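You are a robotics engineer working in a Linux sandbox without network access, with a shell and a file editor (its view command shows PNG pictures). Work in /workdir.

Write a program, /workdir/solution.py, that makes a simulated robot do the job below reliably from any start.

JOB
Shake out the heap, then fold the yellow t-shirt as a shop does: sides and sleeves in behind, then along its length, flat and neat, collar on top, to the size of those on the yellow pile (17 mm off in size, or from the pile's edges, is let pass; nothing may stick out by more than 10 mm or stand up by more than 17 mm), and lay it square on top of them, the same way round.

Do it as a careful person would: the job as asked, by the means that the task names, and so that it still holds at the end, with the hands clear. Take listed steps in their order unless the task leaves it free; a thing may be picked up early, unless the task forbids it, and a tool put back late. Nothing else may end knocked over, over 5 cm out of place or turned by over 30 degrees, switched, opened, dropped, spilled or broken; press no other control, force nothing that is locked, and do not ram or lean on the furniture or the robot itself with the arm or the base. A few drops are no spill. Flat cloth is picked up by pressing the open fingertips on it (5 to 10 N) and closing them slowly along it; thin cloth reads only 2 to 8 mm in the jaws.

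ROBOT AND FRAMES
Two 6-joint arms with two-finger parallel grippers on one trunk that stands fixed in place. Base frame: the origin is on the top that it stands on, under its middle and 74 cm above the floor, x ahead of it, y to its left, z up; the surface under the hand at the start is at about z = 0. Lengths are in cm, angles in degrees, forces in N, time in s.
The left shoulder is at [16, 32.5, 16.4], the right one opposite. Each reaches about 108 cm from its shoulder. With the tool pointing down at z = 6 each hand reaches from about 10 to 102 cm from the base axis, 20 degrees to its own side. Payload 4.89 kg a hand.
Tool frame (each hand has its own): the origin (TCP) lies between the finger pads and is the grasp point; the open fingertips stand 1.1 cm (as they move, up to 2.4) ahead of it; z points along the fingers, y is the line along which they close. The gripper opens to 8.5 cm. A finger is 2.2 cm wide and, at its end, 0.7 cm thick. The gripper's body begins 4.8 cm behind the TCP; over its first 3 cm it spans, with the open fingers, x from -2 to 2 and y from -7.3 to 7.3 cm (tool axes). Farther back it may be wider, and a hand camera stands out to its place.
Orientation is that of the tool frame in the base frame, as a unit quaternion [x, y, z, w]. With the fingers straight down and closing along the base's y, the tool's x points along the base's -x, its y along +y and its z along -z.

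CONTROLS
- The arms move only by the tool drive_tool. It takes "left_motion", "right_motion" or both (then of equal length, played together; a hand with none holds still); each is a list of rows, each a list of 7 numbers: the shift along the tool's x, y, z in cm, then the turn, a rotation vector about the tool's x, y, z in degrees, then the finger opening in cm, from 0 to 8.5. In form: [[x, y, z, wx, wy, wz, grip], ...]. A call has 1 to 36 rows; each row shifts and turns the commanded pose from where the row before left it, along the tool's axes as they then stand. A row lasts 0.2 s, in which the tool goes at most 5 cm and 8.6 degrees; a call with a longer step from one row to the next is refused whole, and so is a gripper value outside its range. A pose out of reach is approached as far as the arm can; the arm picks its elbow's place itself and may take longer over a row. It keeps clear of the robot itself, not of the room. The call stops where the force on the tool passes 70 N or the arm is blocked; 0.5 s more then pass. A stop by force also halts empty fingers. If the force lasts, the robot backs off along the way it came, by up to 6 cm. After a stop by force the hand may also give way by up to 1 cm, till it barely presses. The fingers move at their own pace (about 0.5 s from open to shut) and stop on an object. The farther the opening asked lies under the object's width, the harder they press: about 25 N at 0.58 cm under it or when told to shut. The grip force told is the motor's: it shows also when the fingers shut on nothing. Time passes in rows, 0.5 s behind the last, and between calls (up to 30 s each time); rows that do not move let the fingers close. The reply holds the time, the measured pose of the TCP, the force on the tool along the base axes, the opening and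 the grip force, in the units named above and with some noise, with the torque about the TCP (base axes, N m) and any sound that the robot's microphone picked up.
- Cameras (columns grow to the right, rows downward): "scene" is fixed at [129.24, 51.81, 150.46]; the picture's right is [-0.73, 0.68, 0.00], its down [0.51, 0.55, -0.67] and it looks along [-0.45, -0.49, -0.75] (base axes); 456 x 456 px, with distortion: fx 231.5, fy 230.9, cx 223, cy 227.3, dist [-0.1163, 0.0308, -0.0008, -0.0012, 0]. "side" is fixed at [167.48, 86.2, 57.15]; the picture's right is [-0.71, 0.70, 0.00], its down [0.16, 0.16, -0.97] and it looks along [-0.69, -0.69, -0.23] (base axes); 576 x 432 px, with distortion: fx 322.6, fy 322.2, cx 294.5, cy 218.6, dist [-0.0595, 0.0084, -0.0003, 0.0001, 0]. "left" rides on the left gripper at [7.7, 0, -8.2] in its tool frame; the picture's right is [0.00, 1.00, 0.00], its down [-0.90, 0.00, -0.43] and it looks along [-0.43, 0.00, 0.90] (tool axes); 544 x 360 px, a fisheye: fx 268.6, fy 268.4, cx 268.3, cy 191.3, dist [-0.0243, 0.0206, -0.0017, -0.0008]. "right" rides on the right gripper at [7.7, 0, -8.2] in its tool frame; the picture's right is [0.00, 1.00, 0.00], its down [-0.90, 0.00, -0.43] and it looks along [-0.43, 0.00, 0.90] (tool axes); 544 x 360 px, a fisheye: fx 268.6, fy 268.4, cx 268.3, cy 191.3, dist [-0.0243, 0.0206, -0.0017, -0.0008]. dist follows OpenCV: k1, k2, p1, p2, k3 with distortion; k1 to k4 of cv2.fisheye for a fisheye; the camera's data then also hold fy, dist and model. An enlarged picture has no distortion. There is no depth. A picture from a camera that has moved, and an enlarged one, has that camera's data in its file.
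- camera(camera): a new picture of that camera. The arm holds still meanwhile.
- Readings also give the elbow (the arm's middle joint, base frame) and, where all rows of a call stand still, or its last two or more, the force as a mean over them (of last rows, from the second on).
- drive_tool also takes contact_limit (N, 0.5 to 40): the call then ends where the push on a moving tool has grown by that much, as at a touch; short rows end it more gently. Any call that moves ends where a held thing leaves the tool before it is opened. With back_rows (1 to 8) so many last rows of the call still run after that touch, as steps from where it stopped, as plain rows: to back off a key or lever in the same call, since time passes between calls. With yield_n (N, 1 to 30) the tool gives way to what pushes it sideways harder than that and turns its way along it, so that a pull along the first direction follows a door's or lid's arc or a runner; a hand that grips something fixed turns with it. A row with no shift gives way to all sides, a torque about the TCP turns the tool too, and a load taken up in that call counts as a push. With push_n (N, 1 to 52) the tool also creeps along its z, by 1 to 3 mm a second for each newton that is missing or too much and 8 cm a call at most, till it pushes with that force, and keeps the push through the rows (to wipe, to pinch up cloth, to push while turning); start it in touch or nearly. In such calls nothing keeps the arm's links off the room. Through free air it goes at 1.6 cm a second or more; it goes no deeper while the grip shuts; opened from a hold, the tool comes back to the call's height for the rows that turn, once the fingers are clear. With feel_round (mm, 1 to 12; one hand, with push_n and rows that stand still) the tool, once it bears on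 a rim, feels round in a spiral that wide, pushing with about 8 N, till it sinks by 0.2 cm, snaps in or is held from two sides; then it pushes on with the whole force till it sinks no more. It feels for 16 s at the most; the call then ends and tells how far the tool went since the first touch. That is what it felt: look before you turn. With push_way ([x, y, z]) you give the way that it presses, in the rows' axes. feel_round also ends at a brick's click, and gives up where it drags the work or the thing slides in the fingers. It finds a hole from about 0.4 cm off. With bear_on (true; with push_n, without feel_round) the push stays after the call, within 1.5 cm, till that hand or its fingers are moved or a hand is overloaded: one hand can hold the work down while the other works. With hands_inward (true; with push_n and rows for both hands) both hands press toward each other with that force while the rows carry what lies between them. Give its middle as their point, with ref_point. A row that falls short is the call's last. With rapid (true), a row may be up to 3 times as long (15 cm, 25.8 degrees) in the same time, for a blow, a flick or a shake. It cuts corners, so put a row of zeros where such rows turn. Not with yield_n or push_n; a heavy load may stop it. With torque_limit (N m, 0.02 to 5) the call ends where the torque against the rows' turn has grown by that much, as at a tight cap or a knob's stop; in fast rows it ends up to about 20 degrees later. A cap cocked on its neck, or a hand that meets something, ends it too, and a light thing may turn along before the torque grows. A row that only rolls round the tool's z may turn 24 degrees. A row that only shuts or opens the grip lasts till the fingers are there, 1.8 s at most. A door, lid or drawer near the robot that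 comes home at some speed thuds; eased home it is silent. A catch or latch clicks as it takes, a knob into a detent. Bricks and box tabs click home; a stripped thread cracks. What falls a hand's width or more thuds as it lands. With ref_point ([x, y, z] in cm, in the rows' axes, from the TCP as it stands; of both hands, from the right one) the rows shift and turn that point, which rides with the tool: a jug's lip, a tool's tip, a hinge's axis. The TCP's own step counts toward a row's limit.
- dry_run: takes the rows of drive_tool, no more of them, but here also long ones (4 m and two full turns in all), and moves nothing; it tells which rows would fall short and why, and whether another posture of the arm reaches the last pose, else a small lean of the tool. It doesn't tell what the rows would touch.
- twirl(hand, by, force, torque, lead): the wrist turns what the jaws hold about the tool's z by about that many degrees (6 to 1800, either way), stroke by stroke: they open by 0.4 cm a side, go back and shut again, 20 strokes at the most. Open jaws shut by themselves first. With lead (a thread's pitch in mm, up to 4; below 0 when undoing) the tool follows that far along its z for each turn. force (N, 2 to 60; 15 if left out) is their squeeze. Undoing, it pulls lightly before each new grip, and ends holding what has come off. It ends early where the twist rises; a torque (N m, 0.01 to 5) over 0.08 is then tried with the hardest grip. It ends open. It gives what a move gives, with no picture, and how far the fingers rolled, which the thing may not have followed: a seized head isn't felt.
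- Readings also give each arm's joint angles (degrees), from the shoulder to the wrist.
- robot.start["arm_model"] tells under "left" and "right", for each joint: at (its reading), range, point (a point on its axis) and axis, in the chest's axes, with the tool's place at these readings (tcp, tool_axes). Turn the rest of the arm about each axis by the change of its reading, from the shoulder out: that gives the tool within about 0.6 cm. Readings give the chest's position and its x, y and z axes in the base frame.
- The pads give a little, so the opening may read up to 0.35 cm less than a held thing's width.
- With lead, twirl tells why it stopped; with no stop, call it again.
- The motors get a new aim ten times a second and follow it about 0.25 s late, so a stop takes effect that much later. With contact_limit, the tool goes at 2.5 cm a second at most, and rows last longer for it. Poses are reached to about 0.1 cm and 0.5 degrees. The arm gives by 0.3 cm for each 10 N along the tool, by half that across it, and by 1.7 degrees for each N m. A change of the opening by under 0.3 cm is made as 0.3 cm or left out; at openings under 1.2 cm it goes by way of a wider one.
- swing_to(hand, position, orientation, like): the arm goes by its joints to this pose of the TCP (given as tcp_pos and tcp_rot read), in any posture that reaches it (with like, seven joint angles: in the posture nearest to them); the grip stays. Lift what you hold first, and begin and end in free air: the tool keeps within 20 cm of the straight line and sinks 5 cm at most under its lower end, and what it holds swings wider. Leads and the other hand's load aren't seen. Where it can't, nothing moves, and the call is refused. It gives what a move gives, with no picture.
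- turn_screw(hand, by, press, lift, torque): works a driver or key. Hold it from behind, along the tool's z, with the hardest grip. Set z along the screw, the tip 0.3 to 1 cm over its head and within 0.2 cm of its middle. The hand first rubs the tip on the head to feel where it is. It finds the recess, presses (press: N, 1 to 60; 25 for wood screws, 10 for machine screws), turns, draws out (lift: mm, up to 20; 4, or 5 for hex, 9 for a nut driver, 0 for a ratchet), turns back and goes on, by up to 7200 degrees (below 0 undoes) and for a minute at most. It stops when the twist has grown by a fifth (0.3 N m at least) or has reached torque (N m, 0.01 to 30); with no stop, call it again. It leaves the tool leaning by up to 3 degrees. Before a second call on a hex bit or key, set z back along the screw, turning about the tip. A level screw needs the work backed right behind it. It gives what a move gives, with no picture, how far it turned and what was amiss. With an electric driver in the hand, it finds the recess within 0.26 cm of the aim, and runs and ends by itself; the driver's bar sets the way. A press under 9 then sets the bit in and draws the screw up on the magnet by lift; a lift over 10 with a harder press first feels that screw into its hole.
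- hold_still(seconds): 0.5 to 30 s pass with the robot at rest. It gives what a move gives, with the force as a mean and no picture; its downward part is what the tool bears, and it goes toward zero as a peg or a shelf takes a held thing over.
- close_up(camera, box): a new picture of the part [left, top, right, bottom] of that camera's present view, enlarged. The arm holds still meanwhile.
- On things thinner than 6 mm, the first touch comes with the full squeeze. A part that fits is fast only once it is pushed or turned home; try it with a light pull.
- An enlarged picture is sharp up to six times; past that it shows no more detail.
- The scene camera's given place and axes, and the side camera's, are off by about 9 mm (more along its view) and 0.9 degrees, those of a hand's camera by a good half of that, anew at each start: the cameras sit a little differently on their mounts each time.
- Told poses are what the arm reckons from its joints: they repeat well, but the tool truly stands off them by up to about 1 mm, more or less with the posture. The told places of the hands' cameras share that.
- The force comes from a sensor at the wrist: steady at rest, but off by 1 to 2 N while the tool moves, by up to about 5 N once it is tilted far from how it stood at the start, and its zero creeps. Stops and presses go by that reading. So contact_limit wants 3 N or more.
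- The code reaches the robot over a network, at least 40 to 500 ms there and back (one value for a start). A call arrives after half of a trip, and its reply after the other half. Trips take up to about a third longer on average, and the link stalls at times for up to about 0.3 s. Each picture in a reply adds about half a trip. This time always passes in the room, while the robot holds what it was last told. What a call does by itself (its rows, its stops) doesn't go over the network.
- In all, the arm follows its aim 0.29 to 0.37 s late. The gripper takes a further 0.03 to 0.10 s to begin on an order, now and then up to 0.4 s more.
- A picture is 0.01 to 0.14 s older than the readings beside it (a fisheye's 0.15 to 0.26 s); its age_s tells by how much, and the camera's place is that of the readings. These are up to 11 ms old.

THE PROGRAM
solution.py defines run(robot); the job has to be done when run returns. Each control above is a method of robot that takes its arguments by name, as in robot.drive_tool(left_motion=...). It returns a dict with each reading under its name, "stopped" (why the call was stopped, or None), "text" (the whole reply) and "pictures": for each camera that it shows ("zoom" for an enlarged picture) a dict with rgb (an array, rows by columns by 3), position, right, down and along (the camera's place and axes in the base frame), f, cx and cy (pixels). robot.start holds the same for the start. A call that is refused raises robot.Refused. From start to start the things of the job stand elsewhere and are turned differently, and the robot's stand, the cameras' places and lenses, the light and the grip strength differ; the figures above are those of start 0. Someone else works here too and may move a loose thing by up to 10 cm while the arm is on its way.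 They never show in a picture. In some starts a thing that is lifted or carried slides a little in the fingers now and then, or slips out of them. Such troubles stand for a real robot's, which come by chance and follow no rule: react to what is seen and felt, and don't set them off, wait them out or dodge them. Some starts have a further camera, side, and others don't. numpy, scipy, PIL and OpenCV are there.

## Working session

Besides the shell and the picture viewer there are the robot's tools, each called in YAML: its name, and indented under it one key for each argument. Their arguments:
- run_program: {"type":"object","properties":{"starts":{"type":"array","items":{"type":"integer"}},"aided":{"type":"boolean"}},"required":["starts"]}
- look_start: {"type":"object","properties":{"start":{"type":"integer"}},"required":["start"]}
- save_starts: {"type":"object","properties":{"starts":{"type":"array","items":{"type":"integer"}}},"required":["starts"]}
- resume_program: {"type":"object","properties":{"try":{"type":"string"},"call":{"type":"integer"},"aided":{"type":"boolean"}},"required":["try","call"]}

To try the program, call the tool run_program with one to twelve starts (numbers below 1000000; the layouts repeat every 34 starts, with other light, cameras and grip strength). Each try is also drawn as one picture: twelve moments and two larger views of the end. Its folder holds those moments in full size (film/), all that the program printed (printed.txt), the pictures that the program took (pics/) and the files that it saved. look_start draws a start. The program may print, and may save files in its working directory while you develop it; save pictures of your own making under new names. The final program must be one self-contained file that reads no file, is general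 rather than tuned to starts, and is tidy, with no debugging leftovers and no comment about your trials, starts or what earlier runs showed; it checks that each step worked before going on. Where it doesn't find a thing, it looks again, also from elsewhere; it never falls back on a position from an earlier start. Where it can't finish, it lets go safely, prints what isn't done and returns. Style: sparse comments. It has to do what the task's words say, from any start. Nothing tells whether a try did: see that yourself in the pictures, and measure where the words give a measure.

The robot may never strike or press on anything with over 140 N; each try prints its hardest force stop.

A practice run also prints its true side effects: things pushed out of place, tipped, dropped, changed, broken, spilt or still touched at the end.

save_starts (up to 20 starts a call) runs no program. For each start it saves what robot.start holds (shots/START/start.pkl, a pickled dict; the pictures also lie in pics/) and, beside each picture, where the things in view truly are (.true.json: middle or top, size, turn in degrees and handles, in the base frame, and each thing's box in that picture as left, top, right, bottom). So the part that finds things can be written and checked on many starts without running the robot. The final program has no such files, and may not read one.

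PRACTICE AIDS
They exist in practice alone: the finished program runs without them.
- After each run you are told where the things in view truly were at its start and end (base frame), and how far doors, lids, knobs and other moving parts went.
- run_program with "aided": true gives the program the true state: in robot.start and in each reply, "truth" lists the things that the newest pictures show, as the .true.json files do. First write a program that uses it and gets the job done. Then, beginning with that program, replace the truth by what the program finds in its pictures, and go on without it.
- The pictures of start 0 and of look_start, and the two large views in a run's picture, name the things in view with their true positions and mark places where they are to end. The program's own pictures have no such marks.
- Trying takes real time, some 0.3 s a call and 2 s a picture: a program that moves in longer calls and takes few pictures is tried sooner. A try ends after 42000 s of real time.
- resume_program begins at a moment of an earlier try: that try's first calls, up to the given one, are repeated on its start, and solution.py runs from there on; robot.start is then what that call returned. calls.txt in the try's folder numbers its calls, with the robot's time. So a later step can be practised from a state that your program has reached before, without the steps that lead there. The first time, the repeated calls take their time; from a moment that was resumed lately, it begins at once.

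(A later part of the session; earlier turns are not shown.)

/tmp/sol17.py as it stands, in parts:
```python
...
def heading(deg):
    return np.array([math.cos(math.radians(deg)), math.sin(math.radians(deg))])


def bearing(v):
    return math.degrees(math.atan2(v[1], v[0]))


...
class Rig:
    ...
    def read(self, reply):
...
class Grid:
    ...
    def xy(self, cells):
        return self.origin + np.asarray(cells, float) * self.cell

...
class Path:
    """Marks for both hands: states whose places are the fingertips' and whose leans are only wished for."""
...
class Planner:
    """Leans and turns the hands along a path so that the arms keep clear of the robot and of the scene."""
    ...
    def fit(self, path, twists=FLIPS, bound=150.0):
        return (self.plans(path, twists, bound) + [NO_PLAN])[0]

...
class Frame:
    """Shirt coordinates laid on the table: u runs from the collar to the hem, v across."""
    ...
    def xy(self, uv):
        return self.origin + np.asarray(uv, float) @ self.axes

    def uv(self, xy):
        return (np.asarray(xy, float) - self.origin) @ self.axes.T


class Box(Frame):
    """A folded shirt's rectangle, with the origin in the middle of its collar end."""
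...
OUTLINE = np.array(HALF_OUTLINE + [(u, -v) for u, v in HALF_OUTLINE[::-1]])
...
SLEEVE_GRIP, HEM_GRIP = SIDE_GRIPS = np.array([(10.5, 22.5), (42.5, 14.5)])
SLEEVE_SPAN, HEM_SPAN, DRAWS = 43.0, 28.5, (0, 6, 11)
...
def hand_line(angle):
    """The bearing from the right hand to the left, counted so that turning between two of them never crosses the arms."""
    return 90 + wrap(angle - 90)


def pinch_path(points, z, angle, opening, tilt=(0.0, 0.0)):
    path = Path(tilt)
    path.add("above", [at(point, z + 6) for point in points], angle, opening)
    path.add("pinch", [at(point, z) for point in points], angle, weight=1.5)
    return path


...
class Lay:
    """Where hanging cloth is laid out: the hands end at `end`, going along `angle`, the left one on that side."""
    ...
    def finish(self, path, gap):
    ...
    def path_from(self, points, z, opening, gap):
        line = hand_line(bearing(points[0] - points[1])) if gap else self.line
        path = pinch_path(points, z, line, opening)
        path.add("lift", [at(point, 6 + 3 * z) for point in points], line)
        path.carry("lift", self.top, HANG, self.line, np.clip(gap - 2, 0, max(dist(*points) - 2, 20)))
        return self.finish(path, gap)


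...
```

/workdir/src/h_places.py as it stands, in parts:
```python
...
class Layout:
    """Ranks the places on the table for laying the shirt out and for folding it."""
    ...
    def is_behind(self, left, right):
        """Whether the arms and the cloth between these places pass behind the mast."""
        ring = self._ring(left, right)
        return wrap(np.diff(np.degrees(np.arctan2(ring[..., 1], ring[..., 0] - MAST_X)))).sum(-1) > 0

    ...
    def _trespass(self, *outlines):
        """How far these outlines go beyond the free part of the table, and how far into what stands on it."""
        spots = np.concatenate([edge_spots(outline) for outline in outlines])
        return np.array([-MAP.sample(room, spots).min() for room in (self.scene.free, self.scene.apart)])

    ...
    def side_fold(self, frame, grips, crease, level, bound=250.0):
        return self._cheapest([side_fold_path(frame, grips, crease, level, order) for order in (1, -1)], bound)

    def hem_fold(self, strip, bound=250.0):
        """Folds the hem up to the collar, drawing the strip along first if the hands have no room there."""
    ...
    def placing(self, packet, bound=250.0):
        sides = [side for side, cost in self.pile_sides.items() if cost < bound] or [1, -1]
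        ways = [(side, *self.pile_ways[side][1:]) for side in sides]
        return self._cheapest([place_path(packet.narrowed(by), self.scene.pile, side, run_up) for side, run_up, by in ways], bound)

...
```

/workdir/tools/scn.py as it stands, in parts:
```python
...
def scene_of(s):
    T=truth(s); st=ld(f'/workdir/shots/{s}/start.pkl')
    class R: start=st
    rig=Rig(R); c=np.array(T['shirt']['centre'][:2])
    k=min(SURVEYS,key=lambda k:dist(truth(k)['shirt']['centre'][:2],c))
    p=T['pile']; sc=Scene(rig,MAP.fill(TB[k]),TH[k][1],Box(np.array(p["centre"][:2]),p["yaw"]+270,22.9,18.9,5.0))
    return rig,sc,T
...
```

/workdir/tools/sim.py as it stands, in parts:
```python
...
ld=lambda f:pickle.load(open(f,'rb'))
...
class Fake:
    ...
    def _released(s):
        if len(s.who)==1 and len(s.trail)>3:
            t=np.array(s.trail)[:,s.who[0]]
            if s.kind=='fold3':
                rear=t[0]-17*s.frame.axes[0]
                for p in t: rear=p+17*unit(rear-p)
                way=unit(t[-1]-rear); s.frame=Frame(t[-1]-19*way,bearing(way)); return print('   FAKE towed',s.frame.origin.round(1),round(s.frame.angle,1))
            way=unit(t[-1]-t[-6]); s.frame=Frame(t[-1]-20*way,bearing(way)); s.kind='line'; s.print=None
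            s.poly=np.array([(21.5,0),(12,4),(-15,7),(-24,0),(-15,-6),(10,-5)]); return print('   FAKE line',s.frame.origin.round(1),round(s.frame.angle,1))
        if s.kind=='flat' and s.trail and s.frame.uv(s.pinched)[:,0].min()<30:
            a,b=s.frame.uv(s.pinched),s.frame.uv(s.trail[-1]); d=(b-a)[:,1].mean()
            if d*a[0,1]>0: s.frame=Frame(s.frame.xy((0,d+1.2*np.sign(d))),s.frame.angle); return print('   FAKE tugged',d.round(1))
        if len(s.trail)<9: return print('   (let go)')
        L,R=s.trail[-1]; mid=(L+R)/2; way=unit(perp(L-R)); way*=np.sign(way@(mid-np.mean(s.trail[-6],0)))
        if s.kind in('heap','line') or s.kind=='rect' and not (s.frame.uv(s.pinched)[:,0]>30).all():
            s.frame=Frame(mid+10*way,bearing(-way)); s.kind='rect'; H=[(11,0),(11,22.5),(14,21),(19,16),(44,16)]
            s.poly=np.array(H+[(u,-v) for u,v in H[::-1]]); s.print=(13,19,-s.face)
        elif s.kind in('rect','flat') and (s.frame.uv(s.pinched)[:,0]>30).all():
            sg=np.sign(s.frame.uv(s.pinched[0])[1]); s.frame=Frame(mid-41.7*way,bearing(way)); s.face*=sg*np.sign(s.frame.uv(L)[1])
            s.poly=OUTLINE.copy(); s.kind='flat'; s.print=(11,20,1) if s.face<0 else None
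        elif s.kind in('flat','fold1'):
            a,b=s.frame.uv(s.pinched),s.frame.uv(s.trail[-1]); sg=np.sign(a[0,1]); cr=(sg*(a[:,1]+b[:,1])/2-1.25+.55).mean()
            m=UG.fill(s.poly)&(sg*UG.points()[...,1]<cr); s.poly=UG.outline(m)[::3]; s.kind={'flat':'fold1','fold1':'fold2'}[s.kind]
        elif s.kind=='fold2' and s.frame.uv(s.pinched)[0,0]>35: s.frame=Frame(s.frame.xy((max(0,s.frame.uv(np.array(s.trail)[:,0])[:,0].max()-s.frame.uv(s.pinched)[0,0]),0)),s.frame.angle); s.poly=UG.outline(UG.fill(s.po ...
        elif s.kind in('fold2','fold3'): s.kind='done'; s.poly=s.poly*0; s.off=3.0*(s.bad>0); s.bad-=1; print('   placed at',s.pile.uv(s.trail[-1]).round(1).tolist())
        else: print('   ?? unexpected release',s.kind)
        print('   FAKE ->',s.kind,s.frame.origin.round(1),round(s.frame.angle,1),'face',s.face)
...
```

```bash
cd /workdir; sed -i 's/s.frame=Frame(t\[-1\]-20\*way,bearing(way)); s.kind=.line.; s.print=None/s.frame=Frame(t[-1]-40*way,bearing(way)); s.kind="line"; s.print=None/; s/(10,-5)\]); return/(10,-5)])+[20,0]; return/' tools/sim.py; sleep 420; cut -c1-420 /tmp/o2.txt
```

```text
== start 12
start 12
calibration 2701 2128 1214 0.0002 [-0.   -0.    0.01  0.    0.   -0.   -0.   -0.01 -0.    0.01 -0.    0.  ]
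table 262.09434328935185 [[11.0, -62.0], [68.0, -5.0], [-18.0, 80.0], [-75.0, 23.0]]
yellow [([22.1, -8.0], np.float64(427.5)), ([4.3, 16.6], np.float64(195.0))] others [([-18.0, 66.0], np.float64(224.5))]
as_pile 4.389244243502617 0.007223356515169144 0.995679670643378 (22.148515701293945, 18.26523208618164) [([19.8, -12.2], np.float64(21.6))] 0.0
pile [22.25 -8.04] [221.14  22.81  18.86   4.99   3.11]
layout True 300.0 {1: (np.float64(2.3061945723945168), 6.0, 0.0), -1: (np.float64(3.4902957719176717), 6.0, 0.0)} 
  folding {1: [([-14.0, 6.0], -45, 1, np.float64(53.9)), ([-16.0, 13.0], -30, 1, np.float64(54.6)), ([-16.0, 8.0], -30, 1, np.float64(55.6)), ([-13.0, 10.0], -30, 1, np.float64(56.9)), ([-18.0, 10.0], -30, 1, np.float64(63.2))], -1: []} 
  opening [([-51.0, 38.0], 135, -1, np.float64(21.8)), ([-18.0, 20.0], 0, 1, np.float64(21.9)), ([-20.0, 22.0], 0, 1, np.float64(22.5)), ([-16.0, 12.0], -15, 1, np.float64(22.9)), ([-19.0, 14.0], -15, 1, np.float64(23.4)), ([-21.0, 26.0], 15, 1, np.float64(24.7)), ([-27.0, 36.0], 75, -1, np.float64(25.2)), ([-48.0, 41.0], 135, -1, np.float64(25.8)), ([-48.0, 39.0], 120, -1, np.float64(26.3)), ([-46.0, 42.0], 120, -1,
  lines [([-53.0, 9.0], -135, 1, np.float64(0.1)), ([-36.0, -1.0], -105, 1, np.float64(0.5)), ([-54.0, 18.0], 180, 1, np.float64(0.5)), ([-46.0, 13.0], 135, 1, np.float64(1.0)), ([-62.0, 19.0], -150, 1, np.float64(1.0)), ([-9.0, 14.0], -15, 1, np.float64(1.1)), ([-51.0, 18.0], 135, 1, np.float64(1.1)), ([-44.0, 7.0], -165, 1, np.float64(1.2)), ([-60.0, 23.0], 180, 1, np.float64(1.3)), ([-41.0, 8.0], 135, 1, np.float6
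shape [ 3.8 16.7] area 212 cut 0.0 red []
hem [ -0.9 -21.7] 92.4 miss 1.62 red side 0.0
plan line 0.3 (0, 0) lay [-53.   9.] -135 1 pinch [[[-5.0, 18.9, 2.5, -225.0, 10.6, -10.6, 0.0], [42.0, -42.0, 30.4, 0.0, 0.0, 0.0, 8.5]]]
   FAKE line [-39.3  24. ] -135.0
shape [-33.6  29.5] area 481 cut 0.051 red []
shape [-31.1  32. ] area 534 cut 0.056 red []
hem [-8.9  0. ] 136.9 miss 0.84 red side 0.0
   armpits [np.float64(42.0), np.float64(40.4)]
plan line 0.1 (0, 0) lay [-53.   9.] -135 1 pinch [[[-52.0, 11.3, 2.4, -225.0, 7.1, -7.1, 0.0], [42.0, -42.0, 30.4, 0.0, 0.0, 0.0, 8.5]]]
   FAKE line [-39.2  23.9] -135.0
shape [-32.7  30.2] area 499 cut 0.06 red []
shape [-29.7  33.2] area 561 cut 0.061 red []
hem [-8.8 -0.1] 137.2 miss 0.83 red side 0.0
   armpits [np.float64(42.1), np.float64(40.4)]
plan line 0.1 (0, 0) lay [-53.   9.] -135 1 pinch [[[-51.9, 11.2, 2.4, -225.0, 7.1, -7.1, 0.0], [42.0, -42.0, 30.4, 0.0, 0.0, 0.0, 8.5]]]
   FAKE line [-39.2  23.9] -135.0
shape [-34.8  28.1] area 452 cut 0.07 red []
shape [-33.   29.9] area 492 cut 0.072 red []
hem [-8.8 -0.1] 136.9 miss 0.83 red side 0.0
   armpits [np.float64(42.2), np.float64(40.5)]
plan tips 42.3 (0, 0) lay [-51.  38.] 135 -1 pinch [[[-11.5, 49.1, 1.9, -136.9, -40.1, -37.6, 0.0], [-51.8, 11.3, 2.4, 43.1, -7.3, -6.8, 0.0]]]
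gap 42.1
   FAKE -> rect [-57.2  45.5] -45.0 face 1
shape [-38.3  26.5] area 1112 cut 0.0 red [([-47.0, 33.1], np.float64(15.8))]
hem [-57.3  45.5] 315.0 miss 0.15 red side -3.069725664465276
   tucked 6.0 top 11.1 reach 22.1 -22.0
   armpits [np.float64(17.6), np.float64(17.5)]
plan hem 62.2 (0, 0) lay [-14.   6.] -45 1 pinch [[[-16.9, 25.3, 2.4, -134.7, -3.5, -3.6, 0.0], [-37.0, 5.0, 2.5, 45.3, -10.6, -10.7, 0.0]]]
gap 28.6
   FAKE -> flat [-43.1  36.2] -45.0 face 1.0
shape [-27.6  20.7] area 1453 cut 0.0 red []
hem [-43.2  36.2] 315.0 miss 0.01 red side 0.0
   tucked 0.1 top 0.1 reach 23.7 -23.7
sleeves [58, 57]
tugs {(): 200.0, (7, -7): np.float64(-60.71989401924856), (-7, 7): np.float64(inf), (4.5, -4.5): np.float64(-38.968883209503666), (-4.5, 4.5): np.float64(inf)}
   FAKE tugged 7.0
shape [-21.9  26.5] area 1452 cut 0.0 red []
sleeves [60, 57] [-37.4  41.9] 315.0 0.04 expected [-37.4  42. ]
   FAKE tugged -7.0
shape [-27.7  20.7] area 1453 cut 0.0 red []
sleeves [59, 58] [-43.2  36.2] 315.0 0.01 expected [-43.2  36.1]
side 1 frame [-43.2  36.2] 315.0 edge [ 9.1 12.7 16.6 20.6 23.7 23.1 22.  21.2 20.  15.6 15.6 15.6 15.6 15.6
 15.6 15.6 15.6 15.6 15.6 15.6] [np.True_, np.True_]
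fold [[10.7, 22.3], [42.4, 14.5]] 15.2 [[[-19.8, 44.4, 2.4, -45.0, -3.5, 3.5, 0.0], [-3.0, 16.6, 2.5, 315.0, -10.6, 10.6, 0.0]]] [[-38.3, 26.1, 3.6, -45.0, -28.3, -14.2, 0.0], [-8.9, 10.6, 3.8, 315.0, 3.5, 24.8, 0.0]]
   FAKE -> fold1 [-43.1  36.2] -45.0 face 1.0
shape [-30.4  17.8] area 1123 cut 0.0 red []
refit [np.float32(0.09), np.float32(0.93)]
side 1 frame [-43.3  36.1] 315.0 edge [9.2 9.3 9.3 9.2 9.2 9.3 9.2 9.3 9.2 9.3 9.3 9.3 9.3 9.3 9.2 9.2 9.3 9.2
 9.2 9.2] [np.False_, np.False_]
side -1 frame [-43.4  36. ] 314.9 edge [ 8.9 12.4 16.4 20.4 23.5 22.8 21.8 20.9 19.8 15.3 15.2 15.2 15.2 15.2
 15.2 15.2 15.2 15.2 15.2 15.2] [np.True_, np.True_]
fold [[10.7, -22.1], [42.4, -14.1]] 11.3 [[[-51.4, 12.8, 2.4, -45.1, -7.1, 7.1, 0.0], [-23.4, -4.0, 2.4, 314.9, 7.1, -7.1, 0.0]]] [[-33.5, 30.7, 4.3, -45.1, 10.6, 24.7, 0.0], [-18.2, 1.5, 3.8, 314.9, -10.6, -17.7, 0.0]]
   FAKE -> fold2 [-43.1  36.2] -45.0 face 1.0
shape [-27.5  20.4] area 811 cut 0.0 red []
refit [np.float32(0.04), np.float32(1.56)]
side -1 frame [-43.3  36.1] 315.0 edge [8.9 9.2 9.2 9.2 9.2 9.2 9.2 9.2 9.2 9.4 9.4 9.4 9.4 9.2 9.2 9.4 9.4 9.2
 9.2 9.2] [np.False_, np.False_]
strip [-43.2  36.1] [3.15e+02 4.38e+01 1.85e+01 1.00e-01] [18.5 18.5 18.5 18.5 18.5 18.5 18.5 18.5 18.7 18.7 18.7 18.7 18.5 18.5
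 18.7 18.7 18.5 18.5 18.5 18.7]
hem fold 8.2 [[[-7.6, 11.2, 2.4, -135.0, 7.1, 7.1, 0.0], [-18.7, 0.2, 2.5, 45.0, -17.7, -17.7, 0.0]]] [[-34.7, 37.7, 4.6, -135.0, -3.5, 3.5, 0.0], [-45.1, 27.0, 4.7, 45.0, -14.2, -14.1, 0.0]]
   FAKE -> fold3 [-43.1  36.2] -45.0 face 1.0
shape [-35.2  28. ] area 410 cut 0.0 red []
box [-43.2  36.1] [315.   22.3  18.7   0.  315. ]
as_pile 4.404325146228075 0.003066442906856537 0.9967761798169893 (22.224773406982422, 18.2023983001709) [([19.8, -12.4], np.float64(19.9))] 0.0
pile [22.37 -8.02] [220.97  22.89  18.84   5.     3.27]
tow 13.5 [10.2 20.8] 358.6 [[[-28.6, 21.4, 2.8, 225.0, 12.7, 1.4, 0.0], [42.0, -42.2, 30.4, 0.0, 0.7, -5.7, 8.5]]] [[30.0, 20.3, 4.1, 268.6, 20.2, 9.5, 0.0], [42.0, -42.0, 30.4, 0.0, 0.0, 0.0, 8.5]]
   FAKE towed [10.6 20.8] -2.9
shape [22.  20.1] area 410 cut 0.0 red []
box [10.6 20.7] [3.571e+02 2.240e+01 1.860e+01 1.000e-01 3.571e+02]
stack [10.6 20.7] [357.1  22.4  18.6] 3.2 [[[31.7, 27.3, 2.8, -92.9, 8.5, 9.6, 0.0], [30.9, 12.0, 2.8, 87.1, 7.5, -10.4, 0.0]]] [[11.7, -8.2, 9.1, -49.0, -4.3, -10.3, 0.0], [21.2, -18.9, 9.2, 131.0, 2.8, -10.8, 0.0]]
   placed at [[8.2, -7.0], [8.3, 7.1]]
   FAKE -> done [10.6 20.8] -2.9 face 1.0
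top covered 1.00 peak 2.41 jut -0.00 print [-1.28 -0.39] [([20.6, -11.2], np.float64(25.9))]
== end 12 done clock 387 awake 71 minroom 3.3 cpu 472
== start 28
start 28
calibration 2425 2256 1266 0.0003 [ 0.01 -0.01  0.    0.    0.   -0.   -0.   -0.01 -0.    0.01 -0.   -0.  ]
table 268.2042702615261 [[-37.0, -52.0], [44.0, -52.0], [44.0, 70.0], [-37.0, 70.0]]
yellow [([4.2, -19.6], np.float64(420.25)), ([15.1, 8.9], np.float64(199.25))] others [([32.0, 52.0], np.float64(613.75))]
as_pile 4.397360544651747 0.004634469747543335 1.0201010999373887 (17.799999237060547, 21.799999237060547) [([-0.1, -21.7], np.float64(19.6))] 0.0
pile [  4.46 -20.1 ] [180.    22.5   18.5    5.     3.29]
layout False 300.0 {1: (np.float64(10.13304523951871), 6.0, 0.0), -1: (np.float64(13.930806624590975), 6.0, 0.0)} 
  folding {1: [([32.0, -7.0], -60, 1, np.float64(95.9)), ([30.0, -4.0], -60, 1, np.float64(252.9))], -1: [([32.0, -7.0], -60, -1, np.float64(85.9)), ([30.0, -4.0], -60, -1, np.float64(235.2))]} 
  opening [([14.0, 1.0], -120, -1, np.float64(41.8)), ([9.0, 2.0], -135, -1, np.float64(44.1)), ([12.0, -1.0], -135, -1, np.float64(50.4)), ([9.0, -1.0], -135, 1, np.float64(50.9)), ([22.0, 26.0], 105, 1, np.float64(70.9)), ([7.0, -1.0], -135, -1, np.float64(76.4)), ([-8.0, 3.0], -90, -1, np.float64(77.8)), ([24.0, 29.0], 105, 1, np.float64(79.4)), ([9.0, -3.0], -135, -1, np.float64(80.1)), ([12.0, -3.0], -135, 1, np
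  lines [([-24.0, 20.0], 180, 1, np.float64(0.3)), ([-32.0, 20.0], 180, 1, np.float64(0.3)), ([-17.0, 20.0], 180, 1, np.float64(0.3)), ([32.0, -20.0], -90, 1, np.float64(0.7)), ([32.0, 20.0], 90, 1, np.float64(0.7)), ([32.0, -27.0], -90, 1, np.float64(0.7)), ([34.0, 12.0], -15, 1, np.float64(0.8)), ([19.0, 14.0], -15, 1, np.float64(0.8)), ([27.0, 20.0], 0, 1, np.float64(0.9)), ([32.0, -20.0], -90, 1, np.float64(0.9))
shape [14.6  8.8] area 212 cut 0.0 red []
hem [52.2 13.7] 175.8 miss 1.5 red side 0.0
plan tips 56.3 (0, 0) lay [12. -1.] -135 -1 pinch [[[9.9, 16.7, 2.4, -59.8, 5.0, -8.6, 0.0], [19.1, 0.9, 2.4, 120.2, 5.0, -8.6, 0.0]]]
gap 42.1
   FAKE -> rect [ 4.6 -7.3] 45.0 face 1
shape [23.4 11.6] area 1105 cut 0.0 red [([17.0, 2.9], np.float64(15.7))]
hem [ 4.4 -7.2] 44.8 miss 0.24 red side -3.226769545795982
   tucked 6.0 top 11.0 reach 22.1 -22.0
   armpits [np.float64(17.5), np.float64(17.5)]
plan tips 59.1 (0, 0) lay [12. -1.] -135 -1 pinch [[[24.4, 32.6, 2.5, -85.8, 1.9, -24.9, 0.0], [27.7, -12.8, 2.4, 94.2, 0.7, -10.0, 0.0]]]
gap 28.6
   FAKE -> rect [ 4.5 -7.3] 45.0 face 1
shape [23.3 11.7] area 1105 cut 0.0 red [([17.0, 2.9], np.float64(15.4))]
hem [ 4.4 -7.2] 44.9 miss 0.23 red side -3.4041295345066382
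   tucked 6.0 top 11.1 reach 22.1 -22.0
   armpits [np.float64(17.7), np.float64(17.6)]
plan tips 59.3 (0, 0) lay [12. -1.] -135 -1 pinch [[[24.4, 32.8, 2.5, -86.0, 1.7, -24.9, 0.0], [27.5, -12.8, 2.4, 94.0, 0.7, -10.0, 0.0]]]
gap 28.6
   FAKE -> rect [ 4.5 -7.3] 45.0 face 1
shape [23.2 11.7] area 1105 cut 0.0 red [([17.0, 2.9], np.float64(15.4))]
hem [ 4.4 -7.2] 44.9 miss 0.23 red side -3.408825986778517
   tucked 6.0 top 11.0 reach 22.1 -22.0
   armpits [np.float64(17.7), np.float64(17.6)]
plan tips 59.3 (0, 0) lay [12. -1.] -135 -1 pinch [[[24.4, 32.8, 2.5, -86.0, 1.7, -24.9, 0.0], [27.5, -12.8, 2.4, 94.0, 0.7, -10.0, 0.0]]]
gap 28.6
   FAKE -> rect [ 4.5 -7.3] 45.0 face 1
shape [23.3 11.7] area 1104 cut 0.0 red [([17.0, 3.0], np.float64(16.0))]
hem [ 4.3 -7.1] 44.8 miss 0.22 red side -3.335937292539902
   tucked 6.0 top 11.0 reach 22.0 -22.1
   armpits [np.float64(17.6), np.float64(17.7)]
plan tips 59.3 (0, 0) lay [12. -1.] -135 -1 pinch [[[24.4, 32.8, 2.5, -86.0, 1.7, -24.9, 0.0], [27.5, -12.8, 2.4, 94.0, 0.7, -10.0, 0.0]]]
gap 28.6
   FAKE -> rect [ 4.5 -7.3] 45.0 face 1
shape [23.3 11.7] area 1105 cut 0.0 red [([17.0, 2.9], np.float64(15.9))]
hem [ 4.4 -7.2] 44.9 miss 0.23 red side -3.3804243093341864
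   tucked 6.0 top 11.0 reach 22.1 -22.0
   armpits [np.float64(17.7), np.float64(17.6)]
plan tips 59.3 (0, 0) lay [12. -1.] -135 -1 pinch [[[24.4, 32.8, 2.5, -86.0, 1.7, -24.9, 0.0], [27.5, -12.8, 2.4, 94.0, 0.7, -10.0, 0.0]]]
gap 28.6
   FAKE -> rect [ 4.5 -7.3] 45.0 face 1
shape [23.4 11.7] area 1105 cut 0.0 red [([17.0, 3.0], np.float64(15.9))]
hem [ 4.4 -7.1] 44.8 miss 0.22 red side -3.322259874759157
   tucked 6.0 top 11.1 reach 22.1 -22.0
   armpits [np.float64(17.7), np.float64(17.6)]
plan tips 59.3 (0, 0) lay [12. -1.] -135 -1 pinch [[[24.4, 32.8, 2.5, -86.0, 1.7, -24.9, 0.0], [27.5, -12.8, 2.4, 94.0, 0.7, -10.0, 0.0]]]
gap 28.6
   FAKE -> rect [ 4.5 -7.3] 45.0 face 1
shape [23.4 11.7] area 1105 cut 0.0 red [([17.0, 2.9], np.float64(15.8))]
hem [ 4.4 -7.1] 44.8 miss 0.22 red side -3.3509658336383428
   tucked 6.0 top 11.0 reach 22.1 -22.0
   armpits [np.float64(17.7), np.float64(17.6)]
plan tips 59.3 (0, 0) lay [12. -1.] -135 -1 pinch [[[24.4, 32.8, 2.5, -86.0, 1.7, -24.9, 0.0], [27.5, -12.8, 2.4, 94.0, 0.7, -10.0, 0.0]]]
gap 28.6
   FAKE -> rect [ 4.5 -7.2] 45.0 face 1
shape [23.3 11.7] area 1104 cut 0.0 red [([17.0, 3.0], np.float64(15.7))]
hem [ 4.4 -7.1] 44.9 miss 0.22 red side -3.276769208059285
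   tucked 6.0 top 11.0 reach 22.1 -22.0
   armpits [np.float64(17.7), np.float64(17.6)]
plan tips 59.3 (0, 0) lay [12. -1.] -135 -1 pinch [[[24.4, 32.8, 2.5, -86.0, 1.7, -24.9, 0.0], [27.5, -12.8, 2.4, 94.0, 0.7, -10.0, 0.0]]]
gap 28.6
   FAKE -> rect [ 4.5 -7.3] 45.0 face 1
AGAIN the shirt does not come to lie flat
Beginning again: the shirt does not come to lie flat
clear pile 0.0
shape [23.2 11.7] area 1105 cut 0.0 red [([17.0, 3.0], np.float64(15.5))]
hem [ 4.4 -7.2] 44.9 miss 0.23 red side -3.356109877903674
   tucked 6.0 top 11.0 reach 22.1 -22.0
   armpits [np.float64(17.7), np.float64(17.6)]
plan tips 59.3 (0, 0) lay [12. -1.] -135 -1 pinch [[[24.4, 32.8, 2.5, -86.0, 1.7, -24.9, 0.0], [27.5, -12.8, 2.4, 94.0, 0.7, -10.0, 0.0]]]
gap 28.6
   FAKE -> rect [ 4.5 -7.3] 45.0 face 1
shape [23.3 11.7] area 1105 cut 0.0 red [([17.0, 2.9], np.float64(15.6))]
hem [ 4.4 -7.1] 44.8 miss 0.23 red side -3.3990632832224907
   tucked 6.0 top 11.1 reach 22.1 -22.0
   armpits [np.float64(17.7), np.float64(17.6)]
plan tips 59.3 (0, 0) lay [12. -1.] -135 -1 pinch [[[24.4, 32.8, 2.5, -86.0, 1.7, -24.9, 0.0], [27.5, -12.8, 2.4, 94.0, 0.7, -10.0, 0.0]]]
gap 28.6
   FAKE -> rect [ 4.5 -7.3] 45.0 face 1
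shape [23.4 11.7] area 1105 cut 0.0 red [([17.0, 3.0], np.float64(15.9))]
hem [ 4.4 -7.2] 44.9 miss 0.23 red side -3.3290699638687107
   tucked 6.0 top 11.1 reach 22.1 -22.0
   armpits [np.float64(17.7), np.float64(17.6)]
plan tips 59.3 (0, 0) lay [12. -1.] -135 -1 pinch [[[24.4, 32.8, 2.5, -86.0, 1.7, -24.9, 0.0], [27.5, -12.8, 2.4, 94.0, 0.7, -10.0, 0.0]]]
gap 28.6
   FAKE -> rect [ 4.5 -7.3] 45.0 face 1
shape [23.2 11.7] area 1105 cut 0.0 red [([17.0, 2.9], np.float64(15.7))]
hem [ 4.4 -7.2] 44.9 miss 0.23 red side -3.404032276793027
   tucked 6.0 top 11.1 reach 22.1 -22.0
   armpits [np.float64(17.7), np.float64(17.6)]
plan tips 59.3 (0, 0) lay [12. -1.] -135 -1 pinch [[[24.4, 32.8, 2.5, -86.0, 1.7, -24.9, 0.0], [27.5, -12.8, 2.4, 94.0, 0.7, -10.0, 0.0]]]
```

```bash
cd /workdir; pkill -f sim.py; export OMP_NUM_THREADS=1; cat > /tmp/d2.py <<'EOF'
exec(open('/workdir/tools/scn.py').read())
s=int(sys.argv[1]); rig,sc,T=scene_of(s)
f='/tmp/L%d.pkl'%s
if os.path.exists(f) and len(sys.argv)<3:
    L=Layout.__new__(Layout); d=ld(f); L.__dict__.update(d); L.planner=Planner(rig,sc); L.scene=sc; L.arms=rig.arms
else:
    L=Layout(Planner(rig,sc)); pickle.dump({k:v for k,v in vars(L).items() if k not in('planner','scene','arms')},open(f,'wb'))
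for lay in L.opening[:14]:
    F=Frame(lay.end+10*lay.way,bearing(-lay.way)); out=[]
    for face in (1,-1):
        corners=[F.xy((42.9,q*14.2)) for q in (1,-1)]
        for side in (1,-1):
            pts=corners[::side]; line=hand_line(bearing(pts[0]-pts[1]))
            pin=L.planner.fit(pinch_path(pts,0.0,line,2.7)).cost
            c=min([L.planner.fit(l.path_from(np.array(pts),0.0,2.7,HEM_SPAN),bound=400).cost for l in L.folding[side*face][:1]],default=np.inf) if pin<np.inf else np.inf
            out.append('f%d s%d pin %.0f all %.0f%s;'%(face,side,pin,c,' B' if L.is_behind(*pts) else ''))
    print(lay.end.round(),round(bearing(lay.way)),lay.side,round(lay.cost),*out,flush=True)
EOF
(python /tmp/d2.py 28 > /tmp/o1.txt 2>&1 & python /tmp/d2.py 32 > /tmp/o2.txt 2>&1; wait); cut -c1-600 /tmp/o1.txt /tmp/o2.txt
```

```text
layout False 300.0 {1: (np.float64(10.479603565989088), 6.0, 0.0), -1: (np.float64(14.076786817048376), 6.0, 0.0)} 
  folding {1: [([32.0, -7.0], -60, 1, np.float64(117.4)), ([32.0, -2.0], -60, 1, np.float64(142.8)), ([30.0, -4.0], -60, 1, np.float64(275.9))], -1: [([32.0, -7.0], -60, -1, np.float64(107.5)), ([32.0, -2.0], -60, -1, np.float64(126.4)), ([30.0, -1.0], -75, -1, np.float64(169.6)), ([30.0, -4.0], -60, -1, np.float64(258.1))]} 
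  opening [([9.0, -1.0], -135, -1, np.float64(37.7)), ([19.0, 31.0], 105, 1, np.float64(47.5)), ([14.0, -2.0], -120, -1, np.float64(54.8)), ([9.0, -1.0], -135, 1, np.float64(57.4)), ([22.0, 29.0], 105, 1, np.float64(57.9)), ([12.0, 2.0], -135, -1, np.float64(58.5)), ([12.0, -3.0], -135, -1, np.float64(67.4)), ([22.0, 34.0], 105, 1, np.float64(69.3)), ([-8.0, 3.0], -90, -1, np.float64(77.8)), ([17.0, 29.0], 105, 1, np.float64(84.3)), ([7.0, 1.0], -105, -1, np.float64(92.9)), ([-1.0, 41.0], 135, -1, np.float64(97.2)), ([-3.0, 3.0], -90, -1, np.float64(106.7)), ([22.0, 24.0], 90, 1, np.float64(10
  lines [([-24.0, 20.0], 180, 1, np.float64(0.3)), ([-17.0, 20.0], 180, 1, np.float64(0.3)), ([-32.0, 20.0], 180, 1, np.float64(0.3)), ([34.0, 12.0], -15, 1, np.float64(0.8)), ([19.0, 14.0], -15, 1, np.float64(0.8)), ([27.0, 20.0], 0, 1, np.float64(0.9)), ([32.0, -20.0], -90, 1, np.float64(1.1)), ([32.0, 20.0], 90, 1, np.float64(1.1)), ([-27.0, 36.0], 150, 1, np.float64(1.2)), ([32.0, 12.0], 90, 1, np.float64(1.3)), ([32.0, 27.0], 90, 1, np.float64(1.6)), ([32.0, 4.0], 90, 1, np.float64(1.7)), ([36.0, 12.0], -15, 1, np.float64(4.1)), ([-4.0, 24.0], 150, 1, np.float64(4.8)), ([27.0, 20.0], 0, 1
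[ 9. -1.] -135 -1 38 f1 s1 pin 24 all 65; f1 s-1 pin 33 all inf; f-1 s1 pin 24 all 48; f-1 s-1 pin 33 all 90;
[19. 31.] 105 1 47 f1 s1 pin 2 all 44; f1 s-1 pin 2 all 24; f-1 s1 pin 2 all 33; f-1 s-1 pin 2 all 45;
[14. -2.] -120 -1 55 f1 s1 pin 27 all 71; f1 s-1 pin 5 all inf; f-1 s1 pin 27 all 110; f-1 s-1 pin 5 all 120;
[ 9. -1.] -135 1 57 f1 s1 pin 24 all 65; f1 s-1 pin 33 all inf; f-1 s1 pin 24 all 48; f-1 s-1 pin 33 all 90;
[22. 29.] 105 1 58 f1 s1 pin 8 all 46; f1 s-1 pin 8 all 30; f-1 s1 pin 8 all 35; f-1 s-1 pin 8 all 47;
[12.  2.] -135 -1 59 f1 s1 pin inf all inf; f1 s-1 pin inf all inf; f-1 s1 pin inf all inf; f-1 s-1 pin inf all inf;
[12. -3.] -135 -1 67 f1 s1 pin 2 all 42; f1 s-1 pin 3 all inf; f-1 s1 pin 2 all 25; f-1 s-1 pin 3 all 56;
[22. 34.] 105 1 69 f1 s1 pin 1 all 40; f1 s-1 pin 1 all 22; f-1 s1 pin 1 all 29; f-1 s-1 pin 1 all 41;
[-8.  3.] -90 -1 78 f1 s1 pin inf all inf; f1 s-1 pin inf all inf B; f-1 s1 pin inf all inf; f-1 s-1 pin inf all inf B;
[17. 29.] 105 1 84 f1 s1 pin 11 all 61; f1 s-1 pin 11 all 33; f-1 s1 pin 11 all 49; f-1 s-1 pin 11 all 62;
[7. 1.] -105 -1 93 f1 s1 pin inf all inf; f1 s-1 pin inf all inf; f-1 s1 pin inf all inf; f-1 s-1 pin inf all inf;
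[-1. 41.] 135 -1 97 f1 s1 pin 1 all 42; f1 s-1 pin 3 all 24; f-1 s1 pin 1 all 37; f-1 s-1 pin 3 all 64;
[-3.  3.] -90 -1 107 f1 s1 pin inf all inf; f1 s-1 pin inf all inf; f-1 s1 pin inf all inf; f-1 s-1 pin inf all inf;
[22. 24.] 90 1 108 f1 s1 pin 44 all 136; f1 s-1 pin 44 all 110; f-1 s1 pin 44 all 80; f-1 s-1 pin 44 all 100;
layout False 300.0 {1: (np.float64(7.012419134403197), 6.0, 0.0), -1: (np.float64(23.6741060349052), 6.0, 0.0)} 
  folding {1: [([30.0, -1.0], -75, 1, np.float64(151.5)), ([27.0, -4.0], -75, 1, np.float64(231.6)), ([30.0, -2.0], -60, 1, np.float64(238.2))], -1: [([30.0, -1.0], -75, -1, np.float64(141.3)), ([27.0, -4.0], -75, -1, np.float64(217.4))]} 
  opening [([19.0, 31.0], 105, 1, np.float64(47.5)), ([14.0, -2.0], -120, -1, np.float64(55.0)), ([22.0, 29.0], 105, 1, np.float64(56.0)), ([22.0, 34.0], 105, 1, np.float64(69.3)), ([-5.0, 3.0], -90, -1, np.float64(83.1)), ([17.0, 29.0], 105, 1, np.float64(84.3)), ([7.0, 1.0], -105, -1, np.float64(93.1)), ([-1.0, 41.0], 135, -1, np.float64(97.2)), ([22.0, 24.0], 90, 1, np.float64(108.1)), ([14.0, -2.0], -120, 1, np.float64(114.3)), ([12.0, -3.0], -135, -1, np.float64(118.2)), ([19.0, 26.0], 105, 1, np.float64(131.4)), ([12.0, -3.0], -135, 1, np.float64(137.8)), ([22.0, 29.0], 105, -1, np.float
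  lines [([-24.0, 20.0], 180, 1, np.float64(0.3)), ([-32.0, 20.0], 180, 1, np.float64(0.3)), ([-17.0, 20.0], 180, 1, np.float64(0.5)), ([34.0, 12.0], -15, 1, np.float64(0.8)), ([19.0, 14.0], -15, 1, np.float64(0.8)), ([27.0, 20.0], 0, 1, np.float64(0.9)), ([-27.0, 36.0], 150, 1, np.float64(1.2)), ([24.0, 6.0], -30, 1, np.float64(1.5)), ([34.0, 12.0], -15, 1, np.float64(3.9)), ([24.0, 6.0], -30, 1, np.float64(4.3)), ([-4.0, 24.0], 150, 1, np.float64(5.0)), ([27.0, 20.0], 0, 1, np.float64(6.3)), ([20.0, 20.0], 0, 1, np.float64(7.3)), ([-16.0, 26.0], 165, 1, np.float64(7.6)), ([-10.0, 20.0], 180,
[19. 31.] 105 1 47 f1 s1 pin 1 all 61; f1 s-1 pin 1 all 46; f-1 s1 pin 1 all 75; f-1 s-1 pin 1 all inf;
[14. -2.] -120 -1 55 f1 s1 pin 27 all 100; f1 s-1 pin 5 all inf; f-1 s1 pin 27 all 140; f-1 s-1 pin 5 all 77;
[22. 29.] 105 1 56 f1 s1 pin 2 all 61; f1 s-1 pin 2 all 44; f-1 s1 pin 2 all 69; f-1 s-1 pin 2 all inf;
[22. 34.] 105 1 69 f1 s1 pin 0 all 61; f1 s-1 pin 0 all 45; f-1 s1 pin 0 all 81; f-1 s-1 pin 0 all inf;
[-5.  3.] -90 -1 83 f1 s1 pin inf all inf; f1 s-1 pin inf all inf; f-1 s1 pin inf all inf; f-1 s-1 pin inf all inf;
[17. 29.] 105 1 84 f1 s1 pin 4 all 64; f1 s-1 pin 4 all 58; f-1 s1 pin 4 all 84; f-1 s-1 pin 4 all inf;
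[7. 1.] -105 -1 93 f1 s1 pin inf all inf; f1 s-1 pin inf all inf; f-1 s1 pin inf all inf; f-1 s-1 pin inf all inf;
[-1. 41.] 135 -1 97 f1 s1 pin 1 all 63; f1 s-1 pin 3 all 47; f-1 s1 pin 1 all inf; f-1 s-1 pin 3 all inf;
[22. 24.] 90 1 108 f1 s1 pin 47 all 111; f1 s-1 pin 47 all 102; f-1 s1 pin 47 all 125; f-1 s-1 pin 47 all inf;
[14. -2.] -120 1 114 f1 s1 pin 27 all 100; f1 s-1 pin 5 all inf; f-1 s1 pin 27 all 140; f-1 s-1 pin 5 all 77;
[12. -3.] -135 -1 118 f1 s1 pin 2 all 67; f1 s-1 pin 3 all inf; f-1 s1 pin 2 all 55; f-1 s-1 pin 3 all 70;
[19. 26.] 105 1 131 f1 s1 pin 23 all 82; f1 s-1 pin 23 all 66; f-1 s1 pin 23 all 88; f-1 s-1 pin 23 all inf;
[12. -3.] -135 1 138 f1 s1 pin 2 all 67; f1 s-1 pin 3 all inf; f-1 s1 pin 2 all 55; f-1 s-1 pin 3 all 70;
[22. 29.] 105 -1 146 f1 s1 pin 2 all 61; f1 s-1 pin 2 all 44; f-1 s1 pin 2 all 69; f-1 s-1 pin 2 all inf;
```

```bash
cd /workdir; export OMP_NUM_THREADS=1; cat > /tmp/d3.py <<'EOF'
exec(open('/workdir/tools/scn.py').read())
s=int(sys.argv[1]); rig,sc,T=scene_of(s)
L=Layout.__new__(Layout); L.__dict__.update(ld('/tmp/L%d.pkl'%s)); L.planner=Planner(rig,sc); L.scene=sc; L.arms=rig.arms
for a in (285,292,300,307):
  for x in (21,23,25,27):
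    for y in (8,11,14,17):
        F=Frame(np.array((x,y))-22*heading(a),a); tr=L._trespass(F.xy(OUTLINE))
        if tr[0]>3.5 or tr[1]>1.5: continue
        lay=L.planner.fit(Lay(F.xy((HEM_GRIP[0]-1.3,0)),F.angle,-1,0).finish(Path(),HEM_SPAN),bound=200).cost
        fold=L.hem_fold(Box(F.xy((22,0)),F.angle,44,18.9))
        print(a,(x,y),'trespass',tr.round(1),'lay %.0f'%lay,'sides',*['%.0f'%L.side_fold(F,SIDE_GRIPS*[1,f],f*9.45,1.5,200).cost for f in (1,-1)],'hem %.0f'%fold.cost,'draw %.0f'%F.uv(fold.outcome.origin)[0] if fold.outcome else '','place %.0f'%L.placing(fold.outcome).cost if fold.outcome else '',flush=True)
EOF
(timeout 560 python /tmp/d3.py 28 > /tmp/o1.txt 2>&1 & timeout 560 python /tmp/d3.py 32 > /tmp/o2.txt 2>&1; wait); cut -c1-600 /tmp/o1.txt; echo; cat /tmp/o2.txt
```

```text
285 (23, 17) trespass [0.3 0.3] lay 58 sides 6 14 hem 45 draw 6 place 13
285 (25, 17) trespass [ 2.1 -0. ] lay 63 sides 5 14 hem 45 draw 6 place 12
292 (23, 11) trespass [2.  1.1] lay 135 sides 3 69 hem 11 draw 1 place 14
292 (23, 14) trespass [2.  1.1] lay 126 sides 4 71 hem 30 draw 1 place 15
292 (23, 17) trespass [2.  0.7] lay 40 sides 7 27 hem 43 draw 7 place 13
300 (21, 14) trespass [ 1.8 -0.7] lay 80 sides 5 30 hem 14 draw 0 place 17
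300 (21, 17) trespass [1.8 1.2] lay 44 sides 46 26 hem 39 draw 6 place 14
307 (21, 14) trespass [3.  0.3] lay 10 sides 84 7 hem 38 draw 6 place 13

285 (23, 14) trespass [1.1 1.1] lay 78 sides 4 46 hem 91 draw 6 place 10
285 (23, 17) trespass [0.4 0.4] lay 33 sides 6 9 hem 55 draw 6 place 10
285 (25, 14) trespass [2.1 0.6] lay 58 sides 4 28 hem 37 draw 0 place 10
285 (25, 17) trespass [ 2.1 -0. ] lay 30 sides 5 9 hem 46 draw 6 place 9
292 (23, 14) trespass [2. 1.] lay 77 sides 4 39 hem 30 draw 1 place 12
292 (23, 17) trespass [2.  0.9] lay 19 sides 7 7 hem 43 draw 7 place 10
300 (21, 14) trespass [1.8 1.1] lay 88 sides 5 40 hem 14 draw 0 place 13
300 (21, 17) trespass [1.8 1.2] lay 36 sides 46 8 hem 39 draw 6 place 10
307 (21, 14) trespass [3.  0.3] lay 41 sides 84 22 hem 38 draw 6 place 9
```

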